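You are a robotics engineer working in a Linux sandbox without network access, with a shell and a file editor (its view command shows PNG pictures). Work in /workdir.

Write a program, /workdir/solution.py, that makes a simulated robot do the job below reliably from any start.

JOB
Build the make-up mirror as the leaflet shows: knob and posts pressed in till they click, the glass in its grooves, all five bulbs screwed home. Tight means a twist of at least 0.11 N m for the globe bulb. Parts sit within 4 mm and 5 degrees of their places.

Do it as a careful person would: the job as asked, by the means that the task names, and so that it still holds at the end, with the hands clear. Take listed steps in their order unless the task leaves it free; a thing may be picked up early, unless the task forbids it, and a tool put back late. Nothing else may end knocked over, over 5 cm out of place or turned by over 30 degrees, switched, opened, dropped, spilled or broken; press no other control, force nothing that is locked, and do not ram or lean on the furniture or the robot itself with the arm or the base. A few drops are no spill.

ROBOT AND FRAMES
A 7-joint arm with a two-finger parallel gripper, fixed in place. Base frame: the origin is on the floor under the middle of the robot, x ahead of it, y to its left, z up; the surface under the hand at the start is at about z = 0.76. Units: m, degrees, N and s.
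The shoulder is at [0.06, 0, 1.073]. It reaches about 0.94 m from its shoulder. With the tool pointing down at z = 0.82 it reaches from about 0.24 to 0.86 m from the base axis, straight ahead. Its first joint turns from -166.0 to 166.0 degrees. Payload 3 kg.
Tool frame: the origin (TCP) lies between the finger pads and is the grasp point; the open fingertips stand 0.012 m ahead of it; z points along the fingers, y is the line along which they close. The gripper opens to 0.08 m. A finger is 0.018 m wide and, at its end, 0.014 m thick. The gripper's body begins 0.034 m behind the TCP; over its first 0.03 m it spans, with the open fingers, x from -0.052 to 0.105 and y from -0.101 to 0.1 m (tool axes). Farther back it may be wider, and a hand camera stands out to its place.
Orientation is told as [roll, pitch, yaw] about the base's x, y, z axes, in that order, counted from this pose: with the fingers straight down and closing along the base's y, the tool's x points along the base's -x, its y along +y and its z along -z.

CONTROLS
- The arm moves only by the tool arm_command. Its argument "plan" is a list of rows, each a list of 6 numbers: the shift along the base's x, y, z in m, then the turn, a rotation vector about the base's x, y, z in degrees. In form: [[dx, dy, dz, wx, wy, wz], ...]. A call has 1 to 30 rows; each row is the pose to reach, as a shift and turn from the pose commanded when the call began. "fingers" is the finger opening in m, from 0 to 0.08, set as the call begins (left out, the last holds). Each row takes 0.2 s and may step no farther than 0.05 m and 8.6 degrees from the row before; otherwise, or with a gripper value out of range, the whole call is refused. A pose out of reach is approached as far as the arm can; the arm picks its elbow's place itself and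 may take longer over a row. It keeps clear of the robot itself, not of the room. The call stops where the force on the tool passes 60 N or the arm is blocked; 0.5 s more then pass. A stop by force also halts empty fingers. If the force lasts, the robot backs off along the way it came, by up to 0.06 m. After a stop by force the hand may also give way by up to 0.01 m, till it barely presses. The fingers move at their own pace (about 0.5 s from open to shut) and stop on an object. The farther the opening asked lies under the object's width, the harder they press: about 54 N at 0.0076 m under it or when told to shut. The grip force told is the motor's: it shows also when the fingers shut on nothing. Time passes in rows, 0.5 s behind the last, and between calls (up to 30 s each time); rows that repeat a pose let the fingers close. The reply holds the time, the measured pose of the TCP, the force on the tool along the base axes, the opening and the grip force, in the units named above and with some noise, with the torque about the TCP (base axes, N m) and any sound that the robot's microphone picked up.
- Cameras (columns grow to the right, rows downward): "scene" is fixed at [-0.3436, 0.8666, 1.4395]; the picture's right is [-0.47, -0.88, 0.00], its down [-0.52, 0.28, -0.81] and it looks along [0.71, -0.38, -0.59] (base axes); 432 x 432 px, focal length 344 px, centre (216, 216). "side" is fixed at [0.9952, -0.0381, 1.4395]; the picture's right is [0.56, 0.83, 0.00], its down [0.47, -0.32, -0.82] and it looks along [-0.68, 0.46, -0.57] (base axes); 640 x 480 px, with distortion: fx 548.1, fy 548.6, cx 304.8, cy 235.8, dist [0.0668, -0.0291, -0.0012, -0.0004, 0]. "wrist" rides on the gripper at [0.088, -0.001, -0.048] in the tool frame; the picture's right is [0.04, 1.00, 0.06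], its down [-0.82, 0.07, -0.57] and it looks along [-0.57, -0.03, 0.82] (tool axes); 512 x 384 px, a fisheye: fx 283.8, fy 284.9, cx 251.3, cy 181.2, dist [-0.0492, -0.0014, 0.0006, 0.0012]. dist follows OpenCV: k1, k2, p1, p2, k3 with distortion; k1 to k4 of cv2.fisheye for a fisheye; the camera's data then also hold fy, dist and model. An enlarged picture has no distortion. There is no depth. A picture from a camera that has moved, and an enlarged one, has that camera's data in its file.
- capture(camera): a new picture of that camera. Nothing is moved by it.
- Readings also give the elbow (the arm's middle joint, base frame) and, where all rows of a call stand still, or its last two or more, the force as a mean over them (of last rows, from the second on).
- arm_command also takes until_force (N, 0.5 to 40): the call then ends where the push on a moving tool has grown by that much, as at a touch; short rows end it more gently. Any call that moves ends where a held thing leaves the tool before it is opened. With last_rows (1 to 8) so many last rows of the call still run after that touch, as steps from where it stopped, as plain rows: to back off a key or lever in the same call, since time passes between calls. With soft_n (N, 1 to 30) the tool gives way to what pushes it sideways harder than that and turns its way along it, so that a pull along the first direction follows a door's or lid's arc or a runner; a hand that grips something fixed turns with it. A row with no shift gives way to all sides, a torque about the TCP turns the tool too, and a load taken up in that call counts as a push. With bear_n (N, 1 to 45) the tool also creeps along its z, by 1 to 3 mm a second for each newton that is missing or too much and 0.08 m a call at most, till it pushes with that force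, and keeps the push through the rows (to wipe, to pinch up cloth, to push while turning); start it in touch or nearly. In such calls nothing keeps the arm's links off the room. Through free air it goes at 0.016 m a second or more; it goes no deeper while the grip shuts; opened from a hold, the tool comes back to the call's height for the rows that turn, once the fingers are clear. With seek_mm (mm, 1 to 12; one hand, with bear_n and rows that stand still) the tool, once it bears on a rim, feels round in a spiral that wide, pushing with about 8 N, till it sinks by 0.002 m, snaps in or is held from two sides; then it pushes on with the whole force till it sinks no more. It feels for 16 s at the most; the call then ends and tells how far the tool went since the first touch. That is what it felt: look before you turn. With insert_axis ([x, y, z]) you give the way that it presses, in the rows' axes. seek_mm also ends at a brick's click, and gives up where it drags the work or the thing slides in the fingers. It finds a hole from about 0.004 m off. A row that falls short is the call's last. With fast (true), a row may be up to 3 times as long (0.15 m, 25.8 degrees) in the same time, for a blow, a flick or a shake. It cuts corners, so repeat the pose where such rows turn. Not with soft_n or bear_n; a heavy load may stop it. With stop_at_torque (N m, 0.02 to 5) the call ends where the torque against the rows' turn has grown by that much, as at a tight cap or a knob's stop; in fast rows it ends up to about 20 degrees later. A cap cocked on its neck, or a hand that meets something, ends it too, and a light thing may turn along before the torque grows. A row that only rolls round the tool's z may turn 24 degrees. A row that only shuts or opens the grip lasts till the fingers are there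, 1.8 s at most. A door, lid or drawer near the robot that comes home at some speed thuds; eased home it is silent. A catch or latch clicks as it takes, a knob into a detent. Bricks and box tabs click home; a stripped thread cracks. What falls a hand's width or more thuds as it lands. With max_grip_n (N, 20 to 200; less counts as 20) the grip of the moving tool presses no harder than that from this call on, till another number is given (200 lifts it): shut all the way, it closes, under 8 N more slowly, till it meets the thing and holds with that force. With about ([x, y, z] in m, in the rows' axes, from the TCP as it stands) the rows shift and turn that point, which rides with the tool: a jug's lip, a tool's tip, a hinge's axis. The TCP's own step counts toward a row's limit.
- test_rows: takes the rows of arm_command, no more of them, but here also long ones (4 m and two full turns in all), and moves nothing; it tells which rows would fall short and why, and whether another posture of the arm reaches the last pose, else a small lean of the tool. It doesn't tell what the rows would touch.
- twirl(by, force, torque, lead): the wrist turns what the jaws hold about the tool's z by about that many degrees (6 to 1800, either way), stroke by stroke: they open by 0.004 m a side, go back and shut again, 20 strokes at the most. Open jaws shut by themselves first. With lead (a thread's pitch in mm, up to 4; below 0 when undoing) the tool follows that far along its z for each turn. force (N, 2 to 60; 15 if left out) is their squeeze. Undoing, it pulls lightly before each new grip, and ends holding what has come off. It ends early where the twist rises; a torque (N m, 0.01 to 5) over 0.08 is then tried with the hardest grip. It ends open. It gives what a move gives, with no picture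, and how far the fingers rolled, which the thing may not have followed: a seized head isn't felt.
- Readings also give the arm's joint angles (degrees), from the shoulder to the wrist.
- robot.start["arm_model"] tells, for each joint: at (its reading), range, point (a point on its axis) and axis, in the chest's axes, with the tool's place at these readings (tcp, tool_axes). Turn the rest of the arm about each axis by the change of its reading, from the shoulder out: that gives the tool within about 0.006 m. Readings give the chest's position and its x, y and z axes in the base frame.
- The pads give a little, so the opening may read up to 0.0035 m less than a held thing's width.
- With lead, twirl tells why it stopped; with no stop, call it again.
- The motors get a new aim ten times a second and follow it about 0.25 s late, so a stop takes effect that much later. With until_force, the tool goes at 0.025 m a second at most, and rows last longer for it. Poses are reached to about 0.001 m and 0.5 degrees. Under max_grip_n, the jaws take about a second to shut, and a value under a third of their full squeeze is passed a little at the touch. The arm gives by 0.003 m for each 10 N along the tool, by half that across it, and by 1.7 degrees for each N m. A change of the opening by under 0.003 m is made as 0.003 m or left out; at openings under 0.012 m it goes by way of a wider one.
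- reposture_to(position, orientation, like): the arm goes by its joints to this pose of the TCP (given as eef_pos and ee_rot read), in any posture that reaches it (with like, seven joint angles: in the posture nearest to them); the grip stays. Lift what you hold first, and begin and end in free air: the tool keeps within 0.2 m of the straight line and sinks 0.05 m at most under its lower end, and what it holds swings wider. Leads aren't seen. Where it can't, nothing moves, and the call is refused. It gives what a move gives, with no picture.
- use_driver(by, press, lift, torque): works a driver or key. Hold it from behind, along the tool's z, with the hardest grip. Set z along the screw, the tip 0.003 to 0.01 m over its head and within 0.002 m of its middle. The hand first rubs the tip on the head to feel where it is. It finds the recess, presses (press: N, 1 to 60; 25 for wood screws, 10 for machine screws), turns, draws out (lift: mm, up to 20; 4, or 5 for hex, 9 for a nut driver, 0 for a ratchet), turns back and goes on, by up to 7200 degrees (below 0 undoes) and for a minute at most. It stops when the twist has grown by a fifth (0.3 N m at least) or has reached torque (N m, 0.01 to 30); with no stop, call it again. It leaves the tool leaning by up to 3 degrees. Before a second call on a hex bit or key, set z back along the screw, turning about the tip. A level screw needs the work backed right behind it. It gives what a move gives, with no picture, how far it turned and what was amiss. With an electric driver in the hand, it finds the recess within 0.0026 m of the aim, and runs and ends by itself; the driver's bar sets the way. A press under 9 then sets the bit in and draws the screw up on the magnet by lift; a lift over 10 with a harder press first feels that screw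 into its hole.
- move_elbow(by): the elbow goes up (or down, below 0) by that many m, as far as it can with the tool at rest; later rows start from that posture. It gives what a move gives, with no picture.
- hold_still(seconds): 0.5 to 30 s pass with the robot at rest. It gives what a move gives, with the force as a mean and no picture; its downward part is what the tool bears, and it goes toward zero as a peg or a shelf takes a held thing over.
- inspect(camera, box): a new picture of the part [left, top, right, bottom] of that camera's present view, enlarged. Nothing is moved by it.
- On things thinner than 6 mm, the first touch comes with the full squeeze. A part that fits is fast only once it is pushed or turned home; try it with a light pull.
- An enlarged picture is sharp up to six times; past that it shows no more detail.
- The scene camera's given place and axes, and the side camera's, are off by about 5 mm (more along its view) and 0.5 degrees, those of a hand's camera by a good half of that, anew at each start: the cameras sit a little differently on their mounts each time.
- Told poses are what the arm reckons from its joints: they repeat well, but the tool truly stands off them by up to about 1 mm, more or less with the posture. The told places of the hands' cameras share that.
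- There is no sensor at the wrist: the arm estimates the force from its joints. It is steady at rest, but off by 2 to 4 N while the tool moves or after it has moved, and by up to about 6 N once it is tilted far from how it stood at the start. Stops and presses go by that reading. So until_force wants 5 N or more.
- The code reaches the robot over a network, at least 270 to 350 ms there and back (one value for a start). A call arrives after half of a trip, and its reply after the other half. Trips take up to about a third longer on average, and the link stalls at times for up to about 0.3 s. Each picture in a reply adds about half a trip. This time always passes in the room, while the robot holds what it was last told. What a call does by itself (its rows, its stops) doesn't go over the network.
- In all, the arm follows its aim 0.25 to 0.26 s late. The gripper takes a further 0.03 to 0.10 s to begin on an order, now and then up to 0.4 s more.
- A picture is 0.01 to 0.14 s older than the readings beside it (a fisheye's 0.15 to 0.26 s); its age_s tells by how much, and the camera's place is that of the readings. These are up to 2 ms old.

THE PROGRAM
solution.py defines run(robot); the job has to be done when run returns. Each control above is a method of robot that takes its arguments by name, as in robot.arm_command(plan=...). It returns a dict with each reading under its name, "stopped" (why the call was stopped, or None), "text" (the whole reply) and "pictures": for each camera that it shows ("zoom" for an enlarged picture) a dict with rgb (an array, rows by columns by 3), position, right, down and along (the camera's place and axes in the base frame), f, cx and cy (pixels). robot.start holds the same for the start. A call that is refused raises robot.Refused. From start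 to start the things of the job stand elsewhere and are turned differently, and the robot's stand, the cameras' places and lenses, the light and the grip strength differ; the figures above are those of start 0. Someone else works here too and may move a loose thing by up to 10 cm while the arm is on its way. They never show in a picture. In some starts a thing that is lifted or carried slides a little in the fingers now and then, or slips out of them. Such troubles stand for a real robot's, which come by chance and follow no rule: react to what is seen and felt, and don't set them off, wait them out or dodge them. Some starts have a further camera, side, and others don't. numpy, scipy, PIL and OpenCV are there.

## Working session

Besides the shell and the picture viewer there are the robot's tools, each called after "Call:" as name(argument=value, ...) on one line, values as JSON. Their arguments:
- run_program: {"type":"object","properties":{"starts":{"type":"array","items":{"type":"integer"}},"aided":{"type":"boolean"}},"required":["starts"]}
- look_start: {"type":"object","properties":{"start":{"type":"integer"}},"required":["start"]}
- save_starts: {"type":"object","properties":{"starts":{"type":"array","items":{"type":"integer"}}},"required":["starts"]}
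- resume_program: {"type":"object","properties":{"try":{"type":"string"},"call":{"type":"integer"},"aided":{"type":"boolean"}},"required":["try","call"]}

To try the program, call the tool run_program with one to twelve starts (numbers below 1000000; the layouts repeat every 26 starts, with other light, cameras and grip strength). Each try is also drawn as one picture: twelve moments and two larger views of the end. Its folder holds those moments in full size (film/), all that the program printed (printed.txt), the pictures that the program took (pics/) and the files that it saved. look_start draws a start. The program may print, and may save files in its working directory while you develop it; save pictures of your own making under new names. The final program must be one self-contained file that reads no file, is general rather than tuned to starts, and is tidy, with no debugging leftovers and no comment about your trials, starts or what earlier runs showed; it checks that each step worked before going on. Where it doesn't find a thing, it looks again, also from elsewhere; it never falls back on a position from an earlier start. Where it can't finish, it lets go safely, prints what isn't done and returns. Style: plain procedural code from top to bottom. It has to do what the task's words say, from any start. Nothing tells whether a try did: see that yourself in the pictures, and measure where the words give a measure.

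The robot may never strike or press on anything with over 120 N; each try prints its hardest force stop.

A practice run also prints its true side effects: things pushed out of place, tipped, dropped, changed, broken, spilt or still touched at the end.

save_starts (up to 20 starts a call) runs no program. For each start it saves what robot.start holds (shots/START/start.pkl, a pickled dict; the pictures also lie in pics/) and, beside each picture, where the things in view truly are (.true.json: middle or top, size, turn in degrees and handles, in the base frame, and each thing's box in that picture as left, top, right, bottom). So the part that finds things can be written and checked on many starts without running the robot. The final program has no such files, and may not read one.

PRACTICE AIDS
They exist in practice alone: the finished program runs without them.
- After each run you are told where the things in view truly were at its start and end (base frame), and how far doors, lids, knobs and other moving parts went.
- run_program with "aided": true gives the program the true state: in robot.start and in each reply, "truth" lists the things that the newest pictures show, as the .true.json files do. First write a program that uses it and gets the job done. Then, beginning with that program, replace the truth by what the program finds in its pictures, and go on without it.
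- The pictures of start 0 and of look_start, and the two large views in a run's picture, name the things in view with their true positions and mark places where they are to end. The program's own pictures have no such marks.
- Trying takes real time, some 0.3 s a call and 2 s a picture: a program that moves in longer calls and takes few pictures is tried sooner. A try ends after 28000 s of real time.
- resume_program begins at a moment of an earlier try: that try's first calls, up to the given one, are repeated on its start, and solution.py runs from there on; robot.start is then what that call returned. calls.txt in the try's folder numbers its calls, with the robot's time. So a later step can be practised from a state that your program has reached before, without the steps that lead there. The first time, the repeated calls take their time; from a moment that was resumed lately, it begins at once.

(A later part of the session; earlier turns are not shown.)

```bash
cd /workdir && cat src/g_find.py
```

```text
# ------------------------------------------------------------------ finding things

def tealness(rgb):
    red, green, blue = np.moveaxis(rgb.astype(np.float32), -1, 0)
    return (np.minimum(green, 1.15 * blue) - red) / (green + red + 20)


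def rough_board(views):
    """Where the teal board lies, with its y away from the robot, or None."""
    step = 8 * MM
    ground = grid(np.arange(-0.6, 1.3, step), np.arange(-1.3, 1.3, step), [TABLE_HEIGHT])[:, :, 0]
    teal = np.zeros(ground.shape[:2], np.float32)
    for view in views:
        shade = np.clip(sample(tealness(view['rgb']), project(view, ground)), -0.1, 0.1)
        teal += shade * in_sight(view, ground) / 0.1
    spots = grid(np.arange(-58, 59), np.arange(-58, 59), [0])[:, :, 0] * step / MM
    within_reach = np.linalg.norm(ground[..., :2], axis=-1) < 0.9
    found = []
    for yaw in range(0, 180, 2):
        outside = (np.abs(spots @ turn(yaw * EZ))[..., :2] - BOARD[:2]).max(-1)
        inner, outer = (outside < 0) & (outside > -40), (outside > 0) & (outside < 40)
        match = cv2.filter2D(teal, -1, inner / inner.sum() - outer / outer.sum()) * within_reach
        found.append((match.max(), yaw, ground.reshape(-1, 3)[match.argmax()]))
    match, yaw, middle = max(found)
    away = turn(yaw * EZ)[:, 1] @ middle > 0
    return (middle, turn((yaw if away else yaw - 180) * EZ)) if match > 0.7 else None


def look_for_board():
    """Finds the board in the fixed cameras' pictures, or else by looking round with the hand."""
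    views = [wide_view(camera) for camera in ARM['robot'].start['pictures']]
    here = ARM['aim']
    for yaw in (30, 60, 0, -40, -80, 0):
        board = rough_board(views)
        if board:
            PLACE['board'] = board
            return
        if not glide(spun(shifted(here, (TABLE_HEIGHT + 0.4 - here[0][2]) * EZ), yaw, ARM['shoulder']), 0.02):
            break
        views.append(wide_view())
    raise LookupError('the work board is not to be seen')


def edge_map(views, points, screens):
    """The edges that the pictures show on a level plane: two layers for the run of the level
    ones, and one for those that stand upright."""
    total, weights = 0, 0.7
    for view in views:
        steep = unit(eye_of(view)[0] - points)[..., 2]
        tables = (project(view, points), in_sight(view, points, screens) * np.clip(steep, 0, 1) ** 2,
                  unit(np.dstack(np.gradient(steep))))
        pixels, weight, rays = (cv2.resize(table.astype(np.float32), None, fx=5, fy=5) for table in tables)
        tone = cv2.GaussianBlur(sample(view['tone'], pixels), (0, 0), 0.7)
        slope = cv2.Sobel(tone, -1, 0, 1, scale=0.25) + 1j * cv2.Sobel(tone, -1, 1, 0, scale=0.25)
        run = -(slope ** 2).sum(2)
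        run *= weight / (np.abs(run) + 0.3)
        upright = run * (rays[..., 0] - 1j * rays[..., 1]) ** 2
        total, weights = total + np.array([run.real, run.imag, upright.real]), weights + weight
    return ndimage.gaussian_filter(total / weights, (0, 0.8, 0.8))


def candidates(views, drawing, area, half_size, yaws, count, screens=()):
    """The upright poses in a level area at which a drawing matches best."""
    step, scale = 1.5 * MM, KIT['scale'] * MM
    ground = grid(*(np.arange(-n, n + 1) for n in np.round(np.divide(half_size, 5 * step))), [0])
    ground = area[0] + 5 * step * ground[:, :, 0] @ area[1].T
    level, upright = drawing(np.array([0.01, 0.01, 1e4])), drawing(np.array([500, 500, 1e4]))
    level, upright = level[np.abs(level[:, 5]) < 0.1], upright[np.abs(upright[:, 5]) > 0.9]
    # An edge that runs on beyond the part's ends belongs to something else and counts against it.
    beyond = np.ptp(level[:, 0]) * np.eye(6)[0]
    votes = np.r_[np.repeat([-0.5, 1, -0.5], len(level)), np.ones(len(upright))]
    level = np.vstack([level - beyond, level, level + beyond])
    edges = np.vstack([level, upright])
    layers = np.r_[(level[:, 2].max() - level[:, 2]) // 8, -1 - upright[:, 2] // 40]
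    maps = {layer: edge_map(views, ground + edges[layers == layer, 2].mean() * scale * EZ, screens)
            for layer in set(layers)}
    if len(upright):
        maps[-1] = np.mean([maps.pop(layer) for layer in set(layers[layers < 0])], axis=0)
    best, best_yaw = -1, 0
    for yaw in yaws:
        cells = np.round(edges[:, :3] @ turn(yaw * EZ).T * scale / step).astype(int)[:, :2]
        doubled, half = np.radians(2 * (heading(edges[:, 3:]) + yaw)), np.abs(cells).max(0)
        runs, match = [votes * np.cos(doubled), votes * np.sin(doubled), votes], 0
        for layer, channel in [(layer, k) for layer in maps for k in ((2,) if layer < 0 else (0, 1))]:
            stencil, chosen = np.zeros(2 * half + 1), np.maximum(layers, -1) == layer
            np.add.at(stencil, tuple((cells + half)[chosen].T), runs[channel][chosen])
            match = match + cv2.filter2D(maps[layer][channel], -1, stencil)
        best, best_yaw = np.maximum(best, match), np.where(match > best, yaw, best_yaw)
    peaks = np.argwhere(best == ndimage.maximum_filter(best, 9))
    peaks = peaks[np.argsort(-best[tuple(peaks.T)])[:count]]
    return [compose(area, (np.r_[peak - (np.array(best.shape) - 1) / 2, 0] * step,
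                           turn(best_yaw[tuple(peak)] * EZ))) for peak in peaks]


def surface_points(views):
    """Points on patterned surfaces, from pictures that were taken close to each other."""
    eye, axes = eye_of(views[0])
    spread = grid(np.linspace(-0.66, 0.66, 80), np.linspace(-0.86, 0.86, 104))[..., ::-1]
    angle = np.linalg.norm(spread, axis=-1, keepdims=True)
    rays = np.dstack([spread * np.sinc(angle / np.pi), np.cos(angle)]) @ axes.T
    patterns = [view['tone'] - cv2.GaussianBlur(view['tone'], (0, 0), 4) for view in views]
    nearness, costs = np.linspace(0.05, 4.5, 110), []
    for near in nearness:
        first, *others = (sample(pattern, cv2.resize(project(view, eye + rays / near), None, fx=4, fy=4))
                          for view, pattern in zip(views, patterns))
        costs.append(cv2.blur(sum((other - first) ** 2 for other in others).sum(2), (8, 8))[2::4, 2::4])
    costs = np.array(costs)
    best = costs.argmin(0)
    rival = np.where(np.abs(np.arange(len(costs))[:, None, None] - best) > 4, costs, np.inf).min(0)
    contrast = cv2.blur(sum(slope ** 2 for slope in np.gradient(first, axis=(0, 1))).sum(2), (4, 4))[2::4, 2::4]
    sure = (rival > 2 * costs.min(0) + 0.02) & (contrast > 0.2 * ndimage.maximum_filter(contrast, 5))
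    agree = sum(np.roll(sure, step, (0, 1)) & (np.abs(np.roll(best, step, (0, 1)) - best) <= 1)
                for step in grid(range(-1, 2), range(-1, 2)).reshape(-1, 2).astype(int))
    return (eye + rays / nearness[best][..., None])[sure & (agree >= 3)]


def colour_at(views, point, screens):
    colours = [sample(view['rgb'], project(view, point)[None, None])[0, 0]
               for view in views if in_sight(view, point, screens)]
    return np.median(colours, axis=0) if len(colours) > 1 else np.zeros(3)


def right_colour(kind, views, pose, screens):
    """Bulbs are white; the knob and the posts are brass."""
    red, green, blue = colour_at(views, box_of(kind, pose)[0], screens)
    if kind == 'bulb':
        return min(red, green, blue) > max(40, 0.68 * max(red, green, blue))
    return kind not in ('knob', 'post') or red > 1.3 * blue


def aim_bulb(views, middle, screens):
    """A bulb's pose round its globe's middle."""
    poses = [(middle, turn(yaw * EZ) @ turn(tilt * EY)) for yaw in range(0, 360, 15) for tilt in (70, 90)]
    if middle[2] - PLACE['board'][0][2] > 28 * MM:
        poses.append((middle, LEVEL))
    for reaches, kept in (((3, 2), 5), ((2, 1.5, 1), 1)):
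        finds = [fit(views, bulb_edges, pose, [0.5, 0.5, 0.5, 8, 8, 12], reaches, screens=screens)
                 for pose in poses]
        poses = [pose for pose, _ in ranked(views, bulb_edges, finds, screens)[:kept]]
    return poses[0]


def find_parts(views, kind, count):
    """The poses of so many parts of a kind on and round the board or in open seats, or of fewer."""
    yaws = {'glass': range(180), 'rail': range(180), 'post': range(0, 180, 10)}.get(kind, [0])
    drawing, heights, play = DRAWINGS[kind], [0], [4, 4, 0.5, 0, 0, 5]
    if kind == 'bulb':
        drawing, heights, play = globe_edges, [12, 19, 30, 40], [5, 5, 8, 0, 0, 0]
    screens, finds = screens_but(), []
    for height in heights:
        area = on_part(PLACE['board'], [50, 30, height]), PLACE['board'][1]
        for pose in candidates(views, drawing, area, (0.6, 0.33), yaws, 24, screens):
            turns = (0, 90) if kind == 'post' else (0,)
            finds += [fit(views, drawing, spun(pose, yaw), play, (4, 3, 2, 1.5), screens=screens)
                      for yaw in turns]
    for point in vacant(kind) * (kind == next_step()):
        finds.append(fit(views, drawing, seat_at(point), [1] * 6, (4, 3, 2, 1.5), screens=screens))
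    poses = []
    for pose, match in sorted(finds, key=lambda found: -found[1]):
        apart = all(length(pose[0] - other[0]) > 0.025 for other in poses)
        if apart and len(poses) <= count and right_colour(kind, views, pose, screens): print('%s%.2f' % (kind[0] if len(poses) < count else '/', match), end=' ')  #D
        if apart and len(poses) == count and right_colour(kind, views, pose, screens): break  #D
        if len(poses) < count and match > 0.36 and apart and right_colour(kind, views, pose, screens):
            poses.append(aim_bulb(views, pose[0], screens) if kind == 'bulb' else pose)
    return poses


def move_mirror(pose):
    """Takes a new pose of the base, and moves all the fitted parts with it."""
    change = compose(pose, inverse(PLACE['base']))
    for part in KIT['fitted']:
        PLACE[part] = compose(change, PLACE[part])


def find_base(views):
    """Finds the mirror base and with it the board's height, the kit's size and the mount."""
    finds = []
    for height in range(-14, 23, 6):
        area = shifted(PLACE['board'], height * MM * EZ)
        for pose in candidates(views, base_edges, area, (0.36, 0.27), range(-44, 45, 2), 2):
            pose, match = fit(views, base_edges, pose, [10, 10, 10, 0, 0, 3], (6, 5, 4, 3, 2, 2, 1.5),
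                              calibrate=True)
            finds.append(((pose, KIT['scale'], ARM['mount']), match))
            KIT['scale'], ARM['mount'] = 1.0, np.zeros(6)
    found, match = best_of(finds)
    print('   base %.2f' % match, found[1:])  #D
    if match < 0.4:
        raise LookupError('the mirror base is not to be seen')
    PLACE['base'], KIT['scale'], ARM['mount'] = found


def find_mirror(views):
    """Finds the base again, with all that is fitted to it."""
    pose, match = best_of(
        fit(views, base_edges, pose, [5, 5, 0, 0, 0, 3], (4, 3, 2, 1.5, 1))
        for pose in candidates(views, base_edges, PLACE['base'], (0.3, 0.25), range(-88, 89, 2), 6))
    print('   mirror', loc(pose), '%.2f' % match)  #D
    if match < 0.3:
        raise LookupError('the mirror is not to be seen')
    move_mirror(pose)


def find_board(views):
    rough = np.r_[PLACE['board'][0][:2], PLACE['base'][0][2]], PLACE['board'][1]
    PLACE['board'] = best_of(fit(views, board_edges, (on_part(rough, [*shift, 0]), rough[1]),
                                 [20, 20, 0, 0, 0, 3], (16, 12, 8, 5, 3, 2))
                             for shift in grid([-15, 0, 15], [-8, 8]).reshape(-1, 2))[0]


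def calibrate(wide_views):
    """Measures the base closely from all sides, with the hand tilted each way."""
    base, views = PLACE['base'], []
    middle, yaw = on_part(base, BASE[2] * EZ), heading(base[1][:, 1])
    for about, pitch, roll in ((175, 30, 0), (90, 10, 0), (0, 10, -28), (0, -18, 0), (0, 10, 28), (-70, 10, 0)):
        go_and_see('base', on_part(base, [*HOLES, SHAFT]), tool_axes(yaw + about, pitch, roll), 0.28)
        views.append(close_view(middle, 0.14))
    before = KIT['scale'], ARM['mount']
    pose, match = fit(views + wide_views, base_edges, base, [10, 10, 10, 0, 0, 3],
                      (4, 3, 2, 2, 1.5, 1, 1, 0.7, 0.5), screens=screens_but('base'), calibrate=True)
    print('   calibrate %.2f' % match, KIT['scale'], ARM['mount'], pose[0] * 1000)  #D
    if match < 0.45:
        KIT['scale'], ARM['mount'] = before
        raise RuntimeError('the mirror base could not be measured')
    PLACE['base'], KIT['measured'] = pose, True


def map_room(sets):
    """Notes the surfaces off the board; what rises out of the pictures is taken to go on upward."""
    points = np.vstack([surface_points(views) for views in sets])
    points = points[cKDTree(points).query(points, 5)[1]].mean(1)
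    heights, beside = (points[:, 2] - PLACE['board'][0][2]) / MM, beside_board(points)
    chosen = (heights > 12) & (beside > 12) & (beside < 350)
    tall = points[chosen & (heights > 240)][::3]
    KIT['room'] = np.vstack([points[chosen], *(tall + 0.03 * k * EZ for k in range(1, 8))])


def scan_table(offset):
    """Pictures of the work from its front, in sets of three for depth, and from its back."""
    board, sets, views = PLACE['board'], [], []
    yaw, height = heading(board[1][:, 1]), 360 if ARM['held'] else 310
    for x in (400, 180, -40, -260):
        station = within_reach((on_part(board, [x + offset, -175, height]), tool_axes(yaw, -10)))
        travel(station)
        sets.append([wide_view()])
        for shift in ([-20, 0, 45], [-50, 0, 0]):
            glide(shifted(station, board[1] @ shift * MM))
            sets[-1].append(wide_view())
    map_room(sets)
    for x in (-270, -100, 70, 240, 410):
        stations = [within_reach((on_part(board, [x + offset, y, height]), tool_axes(yaw + 180, 15)))
                    for y in (60, 30, 0, -40, -80)]
        travel(stations[np.argmax(np.minimum(leeway(stations, ARM['width'], obstacles()), 17))])
        views.append(wide_view())
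    return sets, [views[0] for views in sets] + views


def find_loose_parts(views):
    loose = [name for name in PARTS if name not in KIT['fitted'] and name != ARM['held']]
    for name in loose:
        PLACE.pop(name, None)
    for kind in ('glass', 'rail', 'post', 'bulb', 'knob'):
        names = [name for name in loose if kind_of(name) == kind]
        if names:
            PLACE.update(zip(names, find_parts(views, kind, len(names))))
    for name in loose_parts():
        for point in vacant(kind_of(name)):
            if length(PLACE[name][0] - seat_at(point)[0]) < 8 * MM:
                note_fitted(name, point)


def survey():
    """Looks over the whole table, each time from slightly other places, and notes all parts."""
    KIT.update(surveys=KIT['surveys'] + 1, surveyed=False)
    if not KIT['measured']:
        look_for_board()
    sets, views = scan_table((-50, 0, 50)[KIT['surveys'] % 3])
    if KIT['measured']:
        find_mirror(views)
    else:
        find_base(views)
        find_board(views)
        for names in (['glass'], ['post 1', 'post 2']):
            PLACE.update(zip(names, find_parts(views, kind_of(names[0]), len(names))))
        calibrate(views)
    find_board(views)
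    find_loose_parts(views)
    map_room(sets)
    parts = np.vstack([on_part(pose, skin_of(kind_of(name))) for name, pose in PLACE.items()])
    KIT['room'] = KIT['room'][cKDTree(parts).query(KIT['room'])[0] > 18 * MM]
    missed, KIT['missing'] = KIT['missing'], [name for name in PARTS if name not in PLACE]
    if len(KIT['missing']) > len(missed):
        raise LookupError('not to be seen: ' + ', '.join(KIT['missing']))
    KIT['surveyed'] = True
```

```bash
cd /workdir && cat src/h_hand.py
```

```text
# ------------------------------------------------------------------ measuring parts closely

# For each kind, the middles (x toward the camera) and radii of the pictures that it is measured in.
SPOTS = {'base': [(BASE[2] * EZ, 135)], 'knob': [(9 * EZ, 32)], 'post': [(145 * EZ, 30), (40 * EZ, 50)],
         'glass': [(80 * EZ, 120), ([80, 0, 105], 28), ([85, 0, 10], 28)],
         'rail': [(25 * EZ, 140), ([60, 0, 25], 40)], 'bulb': [(-8 * EZ, 48)]}


def pictures_of(name, pose):
    side = [np.sign((compose(ARM['pose'], ARM['camera'])[0] - pose[0]) @ pose[1][:, 0]), 1, 1]
    return [close_view(on_part(pose, np.multiply(middle, side)), radius * MM)
            for middle, radius in SPOTS[kind_of(name)]]


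def refit(name, views, pose, play, pivot=None):
    """Fits a part from starting poses within its play, and again round the best while that gains."""
    screens, drawing = screens_but(name), DRAWINGS[kind_of(name)]
    if name == ARM['held'] and kind_of(name) == 'post':
        drawing = held_post_edges
    hinge = compose(inverse(pose), pivot or (pose[0], LEVEL))
    nudges = [np.zeros(6)] + [size * step for step in np.diag(play) if step.max() >= 1
                              for size in (-2.2, -0.9, 0.9, 2.2)]
    for _ in range(4):
        finds = []
        for nudge in nudges:
            moved = compose(compose(pose, hinge), (nudge[:3] * MM, turn(nudge[3:])))
            found, match = fit(views, drawing, compose(moved, inverse(hinge)), play, pivot=moved, screens=screens)
            finds.append((found, match - 0.015 * nudge.any()))
        pose, match = ranked(views, drawing, finds, screens)[0]
        if match < finds[0][1] + 0.03:
            break
    show(name, views, (pose, match), drawing)  #D
    return pose, match


def locate(name, views):
    """Measures a loose part near where it was last seen; the last picture has to bear it out."""
    kind, screens = kind_of(name), screens_but(name)
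    play = {'bulb': [3, 3, 2, 6, 6, 8], 'knob': [3, 3, 0.5, 0, 0, 0],
            'post': [2, 2, 1, 0.7, 0.7, 4]}.get(kind, [3, 3, 0.5, 0, 0, 1.5])
    pivot = None
    if kind == 'glass' and KIT['clipped']:  # it may lean in its clips
        play[3], pivot = 2.5, (on_part(PLACE[name], GLASS[2] * EZ), PLACE[name][1])
    pose = best_of(refit(name, views, spun(PLACE[name], yaw), play, pivot)
                   for yaw in ((0, 90) if kind == 'post' else (0,)))[0]
    match = fit(views[-1:], DRAWINGS[kind], pose, [0.5] * 6, (1, 0.7), screens=screens)[1]
    print('   locate', name, loc(pose), 'change', loc(pose, PLACE[name]), '%.2f' % match)  #D
    if match < 0.35:
        raise LookupError(f'the {kind} is not where it was')
    PLACE[name] = pose


def face(name, axes):
    """Brings the camera to where it sees the whole of a part."""
    kind = kind_of(name)
    set_fingers(0.08)
    go_and_see(name, on_part(PLACE[name], skin_of(kind)[::17]), axes, 0.15 + SPOTS[kind][0][1] * MM)


def look_in_hand(earlier=()):
    """Measures how the held part sits between the fingers, where it may have slid.
    Earlier pictures of it count as well."""
    name, pose = ARM['held'], compose(ARM['pose'], ARM['grip'])
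    views = pictures_of(name, pose)
    views = [dict(view, told=views[0]['told'], screens=views[0]['screens'][:-1]) for view in [*earlier, *views]]
    play = {'bulb': [2, 0.4, 2, 4, 5, 4],
            'glass': [1, 0.4, 0.3, 0.5, 1, 0.5]}.get(kind_of(name), [2, 0.4, 2, 0.5, 2, 0.5])
    found, match = refit(name, views, pose, play, ARM['pose'])
    if match < 0.7:
        wider = refit(name, views, pose, np.multiply(play, [2, 1, 2.5, 1, 2, 1]), ARM['pose'])
        found, match = best_of([(found, match + 0.03), wider])
    print('   in hand', name, loc(found, pose), '%.2f' % match, vs_truth(name, found))  #D
    if match < 0.25:
        raise RuntimeError(f'the {kind_of(name)} is not to be seen in the fingers')
    ARM['grip'] = compose(inverse(ARM['pose']), found)


# ------------------------------------------------------------------ choosing grips
# A grasp is a pose of the tool at a part; a grip is the part's pose in the tool's frame.

# For each kind: how high it is gripped, what the fingers open beyond its width and how deep it goes
# into its seat (mm), the squeeze and the hardest push (N), and the turns after which it is the same.
HANDLING = {
    'knob': dict(grip=16.0, extra=12, depth=11.45, squeeze=200, push=52, twins=range(0, 360, 15)),
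    'post': dict(grip=141.0, extra=18, depth=20.7, squeeze=200, push=52, twins=(0, 180)),
    'glass': dict(grip=109.0, extra=20, depth=134.3, squeeze=200, push=0, twins=(0, 180)),
    'rail': dict(grip=14.5, extra=12, depth=11.1, squeeze=200, push=15, twins=(0, 180)),
    'bulb': dict(grip=4.0, extra=10, depth=7.5, squeeze=25, push=0, twins=range(0, 360, 15))}


def span_of(name, grip):
    """From where to where a part reaches between the pads."""
    points = on_part(grip, skin_of(kind_of(name)))
    across = points[np.abs(points[:, [0, 2]]).max(1) < 10 * MM, 1]
    return np.array([across.min(initial=0), across.max(initial=0)])


def opening_for(name, grip):
    return min(np.ptp(span_of(name, grip)) + HANDLING[kind_of(name)]['extra'] * MM, 0.08)


def backed(tool, distance):
    return shifted(tool, -distance * tool[1][:, 2])


def bulb_grasps(bulb, steps, extra):
    """Across the globe, best with the cap toward the camera; or else from end to end."""
    yaw, pitch, roll = grid(*map(range, (0, -30, -20), (360, 61, 21), steps)).reshape(-1, 3).T
    angles = np.c_[roll, pitch, yaw + heading(bulb[1][:, 2])]
    tools = Rotation.from_euler('xyz', angles, degrees=True).as_matrix() @ TOOL_DOWN
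    caps, costs, grasps = -bulb[1][:, 2] @ tools, extra + (pitch / 35) ** 2 + (roll / 25) ** 2, []
    for axes, cap, cost, lean in zip(tools, caps, costs, tilt_of(caps @ turn(15 * EY))):
        if abs(cap[1]) < 0.62 and cap[2] > -0.75:
            cost += lean / 25 + 5 * abs(cap[1]) + 5 * (cap[0] < -0.1)
            grasps += [(cost + short / 2.5, backed((bulb[0], axes), short * MM)) for short in (0, 3, 6)]
        elif abs(cap[1]) > 0.88 and abs(cap[0]) < 0.37 and cap[2] < 0.33:
            middle = axes @ [16 * cap[0], 16 * cap[1] - 5.5 * np.sign(cap[1]), 0] * MM
            grasps.append((cost + 8 + 30 * (1 - abs(cap[1])), (bulb[0] + middle, axes)))
    return grasps


def grasps_of(name):
    """The grasps of a part, each with a cost for how awkward it is."""
    kind, part = kind_of(name), PLACE[name]
    if kind == 'bulb':
        return bulb_grasps(part, (10, 10, 10), 0) + bulb_grasps(part, (7, 2, 8), 9)
    yaws = range(0, 360, {'knob': 15, 'post': 90}.get(kind, 180))
    shifts, grasps = {'glass': [-9], 'rail': [0, -28, 28, -52, 52]}.get(kind, [0]), []
    for yaw, pitch, shift in grid(yaws, range(-80, 81, 5), shifts).reshape(-1, 3):
        point = HANDLING[kind]['grip'] * EZ + shift * turn(yaw * EZ)[:, 0]
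        grasps.append((abs(pitch) / 12 + abs(shift) / 30,
                       (on_part(part, point), part[1] @ tool_axes(yaw, pitch))))
    return grasps


def tightness(tools, widths, around, rise):
    """A cost for how tight it is at these poses, and behind and above them."""
    widths = np.broadcast_to(widths, len(tools))
    room = leeway(tools, widths, around)
    for others in ([backed(tool, 0.02) for tool in tools], [backed(tool, 0.04) for tool in tools],
                   [shifted(tool, rise * EZ) for tool in tools]):
        left = np.flatnonzero(room > 1)
        if len(left):
            room[left] = np.minimum(room[left], leeway([others[k] for k in left], widths[left], around))
    return np.where(room > 1, 14 / np.maximum(room, 1), np.inf)


def best_twin(name, seat, grip, around):
    """Which way round to put a part into its seat, held like that: the cost and its pose."""
    how = HANDLING[kind_of(name)]
    seats = [spun(seat, yaw) for yaw in how['twins']]
    tools = [compose(pose, inverse(grip)) for pose in seats]
    costs = tightness(tools, opening_for(name, grip), around, (how['depth'] + 15) * MM)
    angles, slack = postures(tools)
    costs += np.abs(angles[:, 6] + 10) / 300 + 10 / np.maximum(slack, 1)
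    return costs.min(), seats[costs.argmin()]


def best_grasp(name, seat):
    """The grasp that suits both the place where a part lies and its seat: its cost and pose."""
    grasps = sorted(grasps_of(name), key=lambda grasp: grasp[0])
    around, best, at_seat = obstacles(name), (np.inf, None), {}
    for first in range(0, len(grasps), 60):
        costs, tools = zip(*grasps[first:first + 60])
        if costs[0] + 3 > best[0]:
            break
        grips = [compose(inverse(tool), PLACE[name]) for tool in tools]
        costs = costs + tightness(tools, [opening_for(name, grip) for grip in grips], around, LIFT)
        for index in np.argsort(costs):
            if costs[index] + 0.7 < best[0]:
                hold = first + index
                if kind_of(name) in ('knob', 'bulb'):  # round: only the hand's lean counts
                    hold = tuple(np.round(12 * grips[index][1] @ seat[1][2]))
                if hold not in at_seat:
                    at_seat[hold] = best_twin(name, seat, grips[index], around)[0]
                if costs[index] + at_seat[hold] < best[0]:
                    best = costs[index] + at_seat[hold], tools[index]
    return best


def grasp_for(name, seat):
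    cost, grasp = best_grasp(name, seat)
    if grasp is None:
        raise RuntimeError(f'there is no room to grip the {kind_of(name)}')
    print('   grasp', name, '%.1f' % cost, loc((grasp[0], grasp[1] @ TOOL_DOWN)))  #D
    return grasp


def way_into(seat):
    cost, pose = best_twin(ARM['held'], seat, ARM['grip'], obstacles())
    if cost == np.inf:
        raise RuntimeError(f"there is no room to put the {kind_of(ARM['held'])} down")
    return pose


# ------------------------------------------------------------------ handling

def check_hold():
    if ARM['width'] < 0.3 * ARM['gripped']:
        raise LookupError(f"the {kind_of(ARM['held'])} has slipped out of the fingers")


def take_hold(name, seat):
    """Looks at a part twice on the way in and grips it."""
    kind = kind_of(name)
    face(name, turn(40 * EZ) @ grasp_for(name, seat)[1])
    views = pictures_of(name, PLACE[name])
    locate(name, views)
    for _ in range(3):
        planned = grasp_for(name, seat)
        grip = compose(inverse(planned), PLACE[name])
        set_fingers(opening_for(name, grip))
        travel(backed(planned, 0.04))
        views.append(close_view(planned[0], min(SPOTS[kind][0][1] * MM, 0.06)))
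        locate(name, views)
        grasp = compose(PLACE[name], inverse(grip))
        if kind == 'bulb':
            turned = length(swing(planned[1] @ grip[1][:, 2], PLACE[name][1][:, 2]))
            grasp = PLACE[name][0] - planned[1] @ grip[0], planned[1]
        else:
            turned = length(turn_of(grasp[1] @ planned[1].T))
        if length(grasp[0] - planned[0]) < 2 * MM and turned < 6:
            break
    if creep(backed(grasp, 0.025)):
        creep(grasp)
    if length(ARM['pose'][0] - grasp[0]) > 2 * MM:
        raise RuntimeError(f'the fingers met something beside the {kind}')
    set_fingers(0, HANDLING[kind]['squeeze'])
    print('   gripped %.1f of %.1f' % (ARM['width'] * 1000, np.ptp(span_of(name, grip)) * 1000), 'off', (ARM['pose'][0] - grasp[0]) * 1000, ARM['force'])  #D
    if abs(ARM['width'] + MM - np.ptp(span_of(name, grip))) > 3.5 * MM or ARM['width'] < MM:
        raise RuntimeError(f'the fingers missed the {kind}')
    ARM.update(held=name, grip=compose(inverse(ARM['pose']), PLACE[name]), gripped=ARM['width'])


def pull_up():
    """Raises the held part, too gently to lift the board. Tells whether it came along."""
    goal = shifted(ARM['aim'], LIFT * EZ)
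    came = creep(goal, 1.5 * MM, 8) or creep(goal, 1.5 * MM, 8)
    check_hold()
    return came


def let_go():
    name, ARM['held'] = ARM['held'], None
    PLACE[name], width = compose(ARM['pose'], ARM['grip']), ARM['width']
    if name == 'glass':  # it settles between the fingers before they leave it
        set_fingers(width + 3.2 * MM)
        follow([ARM['aim']] * 10)
    set_fingers(min(width + (HANDLING[kind_of(name)]['extra'] + 1) * MM, 0.08))
    glide(backed(ARM['aim'], 0.045), 0.012)


def pick_up(name, seat):
    """Grips a part and lifts it. Tells whether it came; if not, it is left where it is."""
    take_hold(name, seat)
    if pull_up():
        return True
    creep(compose(PLACE[name], inverse(ARM['grip'])), 1.5 * MM)
    let_go()
    return False


def gap_to(seat):
    return (compose(ARM['pose'], ARM['grip'])[0] - seat[0])[2] / MM


def hover_over(seat, depth):
    """Brings the held part over a seat and measures it there. Gives its pose in that seat."""
    seat, earlier = way_into(seat), []
    tool = compose(shifted(seat, (depth + 0.02) * EZ), inverse(ARM['grip']))
    if ARM['held'] == 'glass':  # from another place it mirrors other edges, but its own stay
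        travel(shifted(tool, 0.03 * EZ))
        earlier = pictures_of('glass', compose(ARM['pose'], ARM['grip']))
    travel(tool)
    check_hold()
    look_in_hand(earlier)
    return seat


def sink_to(seat):
    """Goes straight down till the held part rests. Tells whether it is in its seat then."""
    if gap_to(seat) < 12 or creep(shifted(ARM['aim'], -(gap_to(seat) - 8) * MM * EZ)):
        creep(shifted(ARM['aim'], -(gap_to(seat) + 6) * MM * EZ), 0.002)
    check_hold()
    print('   lowered', ARM['held'], loc(compose(ARM['pose'], ARM['grip']), seat), ARM['force'], ARM['heard'])  #D
    return gap_to(seat) < (12 if ARM['held'] == 'glass' else 4) or 'snap' in ARM['heard']


def lower_into(seat, depth):
    """Lowers the held part into its seat, and feels for the way in where it meets the rim."""
    tool, ARM['heard'] = compose(seat, inverse(ARM['grip'])), ''
    glide(shifted(tool, (depth + 0.015) * EZ), 0.01)
    creep(shifted(tool, (depth + 0.003) * EZ))
    miss = (compose(ARM['pose'], ARM['grip'])[0] - seat[0]) * [1, 1, 0]
    if (not depth or creep(shifted(tool, (depth - 0.005) * EZ - 0.5 * miss), 0.002)) and sink_to(seat):
        return
    if depth:
        print('   on the rim at %.1f' % gap_to(seat))  #D
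        note(ARM['robot'].arm_command(plan=[[0] * 6] * 3, bear_n=10, seek_mm=3, insert_axis=[0, 0, -1]))
    if not sink_to(seat):
        raise RuntimeError(f"the {kind_of(ARM['held'])} did not go all the way down")


def feel_into(seat, depth):
    """Lowers the held bulb into its socket, lightly, as a push could lever the rail off its posts.
    Where it meets the rim, it tries again a little to each side."""
    tool = compose(seat, inverse(ARM['grip']))
    sides = turn(heading(tool[1][:, 1]) * EZ)[:, :2] * MM
    for aside in ((0, 0), (0, 1.5), (0, -1.5), (1.5, 0), (-1.5, 0), (0, 3), (0, -3)):
        aim = shifted(tool, sides @ aside)
        glide(shifted(aim, (depth + 0.003) * EZ), 0.005)
        miss = (ARM['pose'][0] - aim[0]) * [1, 1, 0]
        creep(shifted(aim, -0.5 * miss), 1.5 * MM)
        check_hold()
        print('   felt', aside, loc(compose(ARM['pose'], ARM['grip']), seat), ARM['force'])  #D
        if gap_to(seat) < 3.3:
            return
    raise RuntimeError('the bulb did not go into its socket')


def press(limit):
    """Pushes straight down, harder and harder, till a click or till the limit in N."""
    start = ARM['pose']
    for _ in range(16):
        if 'snap' in ARM['heard'] or ARM['force'][2] > limit:
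            break
        drift = (ARM['pose'][0] - start[0]) * [1, 1, 0]
        twist = turn_of(ARM['pose'][1] @ start[1].T)
        follow([(ARM['aim'][0] - 3 * MM * EZ - drift, turn(-twist) @ ARM['aim'][1])] * 3)
        if start[0][2] - ARM['pose'][0][2] > 4 * MM:
            break
    print('   pressed', (ARM['pose'][0] - start[0]) * 1000, ARM['force'], ARM['heard'])  #D
    follow([ARM['pose']] * 2)
```

```bash
cd /workdir && cat src/i_room.py src/j_steps.py src/k_run.py
```

```text
# ------------------------------------------------------------------ making room

def free_spot(name):
    """A pose in which a part can rest on the front of the board, well away from all else."""
    kind, board = kind_of(name), PLACE['board']
    spots = on_part(board, grid(range(-300, 301, 15), range(-125, -50, 10), [0]).reshape(-1, 3))
    span = np.linspace(-1, 1, 9)[:, None] * box_of(name, board)[2][0] * board[1][:, 0]
    parts = np.array([pose[0] for other, pose in PLACE.items() if other not in (name, 'board')])
    bare, apart = (cKDTree(points[:, :2]).query((spots[:, None] + span)[..., :2])[0].min(1)
                   for points in (obstacles(name).data, parts))
    spot = spots[np.argmax(np.minimum(bare, 0.4 * apart))]
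    if kind != 'bulb':
        return spot, board[1]
    axes = PLACE[name][1]
    lying = turn(heading(axes[:, 2]) * EZ) @ turn(71 * EY)[:, 2]
    return spot + GLOBE * KIT['scale'] * MM * EZ, turn(swing(axes[:, 2], lying)) @ axes


def clipped_spot():
    """A pose of the glass in one or both of its clips, away from a loose knob, or None."""
    board, around, best = PLACE['board'], obstacles('glass', 'board'), (None, -1)
    for shift in (0, -50, 50, -90, 90, 120):
        spot = on_part(board, CLIPS + shift * EX), board[1]
        skin = on_part(spot, skin_of('glass'))
        apart = min([0.07] + [cKDTree(skin).query(PLACE[name][0])[0] for name in loose_parts('knob')])
        if around.query(skin)[0].min() > 9 * MM:
            best = best_of([best, (spot, apart - abs(shift) * MM / 10)])
    return best[0]


def see_clips(spot):
    """Measures the clips. Gives the held glass's pose in them, corrected."""
    clips = on_part(PLACE['board'], CLIPS), PLACE['board'][1]
    tops = on_part(clips, [[-56, 0, 23], [56, 0, 23]])
    go_and_see('clips', tops, way_into(spot)[1] @ ARM['grip'][1].T, 0.24)
    pose, match = refit('clips', [close_view(top, 0.035) for top in tops], clips, [3, 3, 0.3, 0, 0, 1.5])
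    print('   clips', loc(pose, clips), '%.2f' % match)  #D
    if match < 0.3:
        raise LookupError('the clips are not where they were')
    return compose(pose, compose(inverse(clips), spot))


def set_aside(name):
    """Puts a part down on a free spot; the glass, which topples easily, goes into its clips."""
    in_clips = name == 'glass' and (ARM['held'] or not KIT['clipped']) and clipped_spot()
    spot, depth = (in_clips, 22 * KIT['scale'] * MM) if in_clips else (free_spot(name), 0)
    print('   setting aside', name, loc(PLACE[name]), 'to', loc(spot))  #D
    if not ARM['held'] and not pick_up(name, spot):
        raise RuntimeError(f'the {kind_of(name)} is stuck')
    lower_into(hover_over(see_clips(spot) if in_clips else spot, depth), depth)
    let_go()
    KIT['clipped'] |= bool(in_clips)
    locate(name, pictures_of(name, PLACE[name]))
    checkpoint(name + ' aside')  #D


def rock_post():
    """Rocks the gripped post about its foot under a light pull. Tells whether it came out."""
    tool, post = ARM['pose'], compose(ARM['pose'], ARM['grip'])
    foot, shares = on_part(post, 7 * EZ), (1 - np.cos(np.linspace(0, np.pi, 31)[1:])) / 2
    for sway in (angle * post[1][:, 1] for angle in (22, -22, 16, -16, 11, -11)):
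        spins = [turn(share * sway) for share in shares[9::5]]
        poses = [(foot + spin @ (tool[0] - foot), spin @ tool[1]) for spin in spins]
        if leeway(poses, ARM['width'], obstacles()).min() > 2:
            break
    else:
        return False
    print('   rocking', sway)  #D
    for sign in (1, -1) * 4:
        rows = [[0, 0, 0, *(sign * share * sway).tolist()] for share in shares]
        about = ARM['aim'][1] @ tool[1].T @ (foot - tool[0])
        note(ARM['robot'].arm_command(plan=rows, about=about.tolist(), bear_n=8, insert_axis=[0, 0, 1]))
        check_hold()
        if ARM['pose'][0][2] > tool[0][2] + 0.03:
            return True
    return False


def work_loose(name, seat):
    """Walks a wedged post out of its holder. That jolts the board, so the glass is clipped first."""
    if kind_of(name) != 'post':
        raise RuntimeError(f'the {kind_of(name)} is stuck')
    if loose_parts('glass') and not KIT['clipped']:
        set_aside('glass')
    KIT['surveyed'] = False
    for _ in range(10):
        take_hold(name, seat)
        free = rock_post()
        look_in_hand()
        if free:
            return
        let_go()
    raise RuntimeError('the post is stuck in its holder')


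def cost_with(changes, name, seat):
    """What a part's best grasp would cost if some parts were in other places."""
    before = dict(PLACE)
    PLACE.update(changes)
    cost = best_grasp(name, seat)[0]
    PLACE.clear()
    PLACE.update(before)
    return cost


def make_room(name, seat):
    """Lays a part more handily, or else takes a neighbour out of its way."""
    spot, gone = free_spot(name), {}
    if cost_with({}, name, spot) + cost_with({name: spot}, name, seat) < np.inf:
        return set_aside(name)
    for other in sorted(loose_parts(), key=lambda other: length(PLACE[other][0] - PLACE[name][0]))[1:]:
        if cost_with({}, other, free_spot(other)) < np.inf:
            gone[other] = shifted(PLACE[other], -EZ)
            if min(cost_with(gone, name, goal) for goal in (seat, spot)) < np.inf:
                return set_aside(other)
    raise RuntimeError(f'there is no room to grip the {kind_of(name)}')


def clear_back():
    """Fetches the bulbs that the finished mirror would shut in."""
    built = dict(zip(PARTS[:5], (seat_at(point) for points in SEATS.values() for point in points)))
    for name in loose_parts('bulb'):
        later = cost_with(built, name, free_spot(name))
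        if later > 15 and later > cost_with({}, name, free_spot(name)) + 4:
            set_aside(name)
# ------------------------------------------------------------------ the leaflet's steps

def see_seat(kind, point, axes):
    """Measures where the mirror stands, on the parts that make up a seat."""
    hosts = {'knob': ['base'], 'post': ['base'], 'bulb': ['rail']}.get(kind, ['post 1', 'post 2'])
    mouths = [seat_at(point + HANDLING[kind]['depth'] * EZ)[0]]
    if len(hosts) > 1:
        mouths = [on_part(PLACE[host], POST[2] * EZ) for host in hosts]
    rims = np.vstack([ring(mouth + MM * EZ, 0.013, 4)[:, :3] for mouth in mouths])
    go_and_see(hosts[0], rims, axes, 0.17 if kind in ('knob', 'bulb') else 0.24)
    changes = []
    for host, mouth in zip(hosts, mouths):
        views = pictures_of(host, PLACE[host]) + [close_view(mouth, 0.04) for _ in range(2 - len(hosts))]
        lean = 0.3 * (len(hosts) - 1)
        pose, match = refit(host, views, PLACE[host], [3, 3, 0.3, lean, lean, 1.5])
        print('   seat:', host, loc(pose, PLACE[host]), '%.2f' % match)  #D
        if match < 0.5:
            raise LookupError('the mirror is not where it was')
        changes.append(compose(pose, inverse(PLACE[host])))
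    found = [change[0] + change[1] @ mouth for change, mouth in zip(changes, mouths)]
    yaw = turn_of(changes[0][1])[2]
    if len(hosts) > 1:
        yaw = heading(found[1] - found[0]) - heading(mouths[1] - mouths[0])
    shift = (np.mean(found, axis=0) - np.mean(mouths, axis=0)) * [1, 1, 0]
    move_mirror(shifted(spun(PLACE['base'], yaw, np.mean(mouths, axis=0)), shift))


def see_rail(socket, play):
    """Measures the mirror once more, on the rail round a socket, from where the hand is.
    Tells whether enough of it showed."""
    views = [close_view(socket, radius) for radius in (0.11, 0.05)]
    pose, match = refit('rail', views, PLACE['rail'], play, (socket, LEVEL))
    print('   rail', loc(pose, PLACE['rail']), '%.2f' % match)  #D
    if match > 0.55:
        base = compose(pose, compose(inverse(PLACE['rail']), PLACE['base']))
        move_mirror((np.r_[base[0][:2], PLACE['base'][0][2]], base[1]))
    return match > 0.55


def put_in(name, point):
    """Takes a part to its seat, and presses it home if it is one that clicks."""
    kind = kind_of(name)
    depth = HANDLING[kind]['depth'] * KIT['scale'] * MM
    if not ARM['held'] and not pick_up(name, seat_at(point)):
        work_loose(name, seat_at(point))
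    checkpoint(name + ' held')  #D
    axes = way_into(seat_at(point))[1] @ ARM['grip'][1].T
    see_seat(kind, point, turn((kind == 'bulb') * swing(axes[:, 2], -EZ)) @ axes)
    seat = hover_over(seat_at(point), depth)
    if kind == 'bulb':
        see_rail(seat_at(point - 30 * EZ)[0], [0.9, 0.9, 0.9, 0, 0, 0.3])
        feel_into((seat_at(point)[0], seat[1]), depth)
    else:
        lower_into(seat, depth)
    if HANDLING[kind]['push']:
        press(HANDLING[kind]['push'])
    let_go()
    note_fitted(name, point)


def offset_of(name):
    """Looks at a fitted part. Gives how far it is from its seat along the base's axes, in mm."""
    lean = 6 if kind_of(name) == 'bulb' else 0.7
    pose, match = refit(name, pictures_of(name, PLACE[name]), PLACE[name], [1, 1, 2, lean, lean, 0.7])
    print('   offset', name, loc(pose, PLACE[name]), '%.2f' % match, vs_truth(name, pose))  #D
    if match < 0.3:
        del KIT['fitted'][name]
        raise LookupError(f'the {kind_of(name)} is not to be seen in its seat')
    return compose(inverse(PLACE[name]), pose)[0] / MM


def come_over(name, height, width, yaws):
    """Brings the hand, pointing down and turned by one of these angles against the mirror, over a
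    fitted part. Gives its pose at that height on the part."""
    see_seat(kind_of(name), KIT['fitted'][name], turn(swing(ARM['aim'][1][:, 2], -EZ)) @ ARM['aim'][1])
    tools = [(on_part(PLACE[name], height * EZ), PLACE['base'][1] @ tool_axes(yaw)) for yaw in yaws]
    costs = tightness(tools, width, obstacles(name), 0.04) + np.abs(postures(tools)[0][:, 6] + 100) / 50
    if costs.min() == np.inf:
        raise RuntimeError(f'there is no room over the {kind_of(name)}')
    set_fingers(width)
    travel(backed(tools[costs.argmin()], 0.04))
    return tools[costs.argmin()]


def press_on_top(name):
    """Presses a part home with the shut fingertips."""
    tool = come_over(name, SIZES[kind_of(name)][2] + 12, 0, range(0, 360, 15))
    offset_of(name)
    creep(shifted(tool, -3 * MM * EZ))
    press(HANDLING[kind_of(name)]['push'])
    glide(backed(ARM['aim'], 0.045), 0.012)
    set_fingers(0.08)


def twist(degrees, torque):
    """Turns the bulb between the fingers. Tells whether the twist rose to this torque."""
    reply = ARM['robot'].twirl(by=degrees, force=12, torque=torque, lead=PITCH)
    note(reply)
    print('   twirl', degrees, torque, 'z %.1f' % (1000 * ARM['pose'][0][2]), ARM['force'], str(reply['stopped'])[-24:], reply['fingers rolled'], ARM['joints'][6], 'w %.0f t %.0f' % (ARM['width'] * 1000, reply['time_s']), spin_truth())  #D
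    if ARM['width'] < GLOBE * MM:
        raise LookupError('the bulb is not between the fingers')
    return 'rose to the torque' in str(reply['stopped'])


def screw_in(tool):
    """Turns a bulb stroke by stroke, each from this pose. Tells whether it seated."""
    for _ in range(14):
        if twist(STROKE, SEATING_TORQUE):
            return True
        tool = shifted(tool, -PITCH * STROKE / 360 * MM * EZ)
        glide(tool)
    return False


def screw_home(name):
    """Screws a bulb in. It is tightened by the shortest turns, as the mirror may turn along."""
    width = (2 * GLOBE * KIT['scale'] + HANDLING['bulb']['extra']) * MM
    tool = come_over(name, HANDLING['bulb']['grip'], width, (STROKE / 2, STROKE / 2 + 180))
    tool = shifted(tool, (offset_of(name)[2] - 1) * MM * EZ)
    if not creep(tool):
        raise RuntimeError('the fingers met something beside the bulb')
    checkpoint(name + ' in socket')  #D
    if name in KIT['screwed'] or screw_in(tool):
        KIT['screwed'].add(name)
        PLACE[name] = seat_at(KIT['fitted'][name] - THREAD * EZ)
    tight = name in KIT['screwed'] and any(twist(6, TIGHT_TORQUE) for _ in range(7))
    glide(backed(ARM['aim'], 0.07), 0.015)
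    see_rail(on_part(PLACE[name], -30 * EZ), [1, 1, 0.5, 0, 0, 3])
    if not tight:
        KIT['screwed'].discard(name)
        raise RuntimeError('the bulb did not get tight')


def make_fast(name):
    """Sees to it that a fitted part is all the way home."""
    kind = kind_of(name)
    if kind == 'bulb':
        screw_home(name)
    elif kind in ('knob', 'post') and 'snap' not in ARM['heard']:
        press_on_top(name)
        if 'snap' not in ARM['heard']:
            raise RuntimeError(f'the {kind} did not click')
    elif kind == 'glass':
        face(name, tool_axes(heading(PLACE['base'][1][:, 1]), -10))
    if offset_of(name)[2] > 2.5:
        raise RuntimeError(f'the {kind} stands too high')
    KIT['fast'].add(name)
    checkpoint(name + ' fast')  #D
# ------------------------------------------------------------------ the whole job

def next_part(kind):
    """The farthest empty seat for a kind of part, and the part that is handiest for it."""
    point = max(vacant(kind), key=lambda point: length(seat_at(point)[0] - ARM['shoulder']))
    if ARM['held']:
        return ARM['held'], point
    if not loose_parts(kind):
        raise LookupError(f'no {kind} is to be seen')
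    seat = seat_at(point)
    for _ in range(4):
        cost, name = min((cost_with({}, name, seat) + 10 * length(PLACE[name][0] - seat[0]), name)
                         for name in loose_parts(kind))
        if cost < np.inf:
            break
        make_room(name, seat)
    return name, point


def build():
    """Does what is left of the leaflet's steps, in their order."""
    for name in set(KIT['fitted']) - KIT['fast']:
        face(name, ARM['aim'][1])
        make_fast(name)
    for kind in SEATS:
        while vacant(kind):
            if ARM['held'] and kind_of(ARM['held']) != kind:
                set_aside(ARM['held'])
            if not KIT['surveyed']:
                survey()
            if not ARM['held'] and kind != 'bulb':
                clear_back()
            name, point = next_part(kind)
            put_in(name, point)
            make_fast(name)


def get_clear():
    """Finds out whether a part is still in the hand, and backs away from the work."""
    note(ARM['robot'].hold_still(seconds=1))
    if ARM['held'] and ARM['width'] < 0.3 * ARM['gripped']:
        ARM['held'], KIT['surveyed'] = None, False
    if not ARM['held']:
        set_fingers(min(ARM['width'] + 0.008, 0.08))
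    for _ in range(8 if ARM['held'] else 3):
        if not PLACE or leeway([ARM['aim']], ARM['width'], obstacles(), bool(ARM['held']))[0] > 12:
            break
        creep(shifted(ARM['aim'], 0.02 * (EZ if ARM['held'] else -ARM['aim'][1][:, 2])), 0.002, 8)


def withdraw(home):
    """Puts down what is still in the hand and goes back to where the arm began."""
    try:
        get_clear()
        if ARM['held']:
            set_aside(ARM['held'])
        if PLACE:
            travel(home)
    except (LookupError, RuntimeError, ARM['robot'].Refused) as trouble:
        print(f'While withdrawing: {trouble}')
        if ARM['held']:
            creep(shifted(ARM['aim'], (TABLE_HEIGHT - ARM['aim'][0][2]) * EZ))
            let_go()


def run(robot):
    wake(robot)
    home, troubles = shifted(ARM['pose'], 0.08 * EZ), 0
    while troubles < TRIES:
        done = len(KIT['fast'])
        try:
            if troubles:
                get_clear()
            if not KIT['surveyed']:
                survey()
                checkpoint('survey')  #D
            if ARM['held'] and troubles == TRIES // 2:  # for a new grip
                set_aside(ARM['held'])
            build()
            break
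        except (LookupError, RuntimeError, robot.Refused) as trouble:
            print(f'Trouble: {trouble}')
            if type(trouble) in (KeyError, IndexError): import traceback; print(traceback.format_exc())  #D
            checkpoint('TROUBLE')  #D
            troubles = 1 if len(KIT['fast']) > done else troubles + 1
            if isinstance(trouble, LookupError) or troubles % 2 == 0:
                KIT['surveyed'] = False
    withdraw(home)
    undone = [name for name in PARTS if name not in KIT['fast']]
    print('Not done: ' + ', '.join(undone) if undone else 'The mirror is built.')
```

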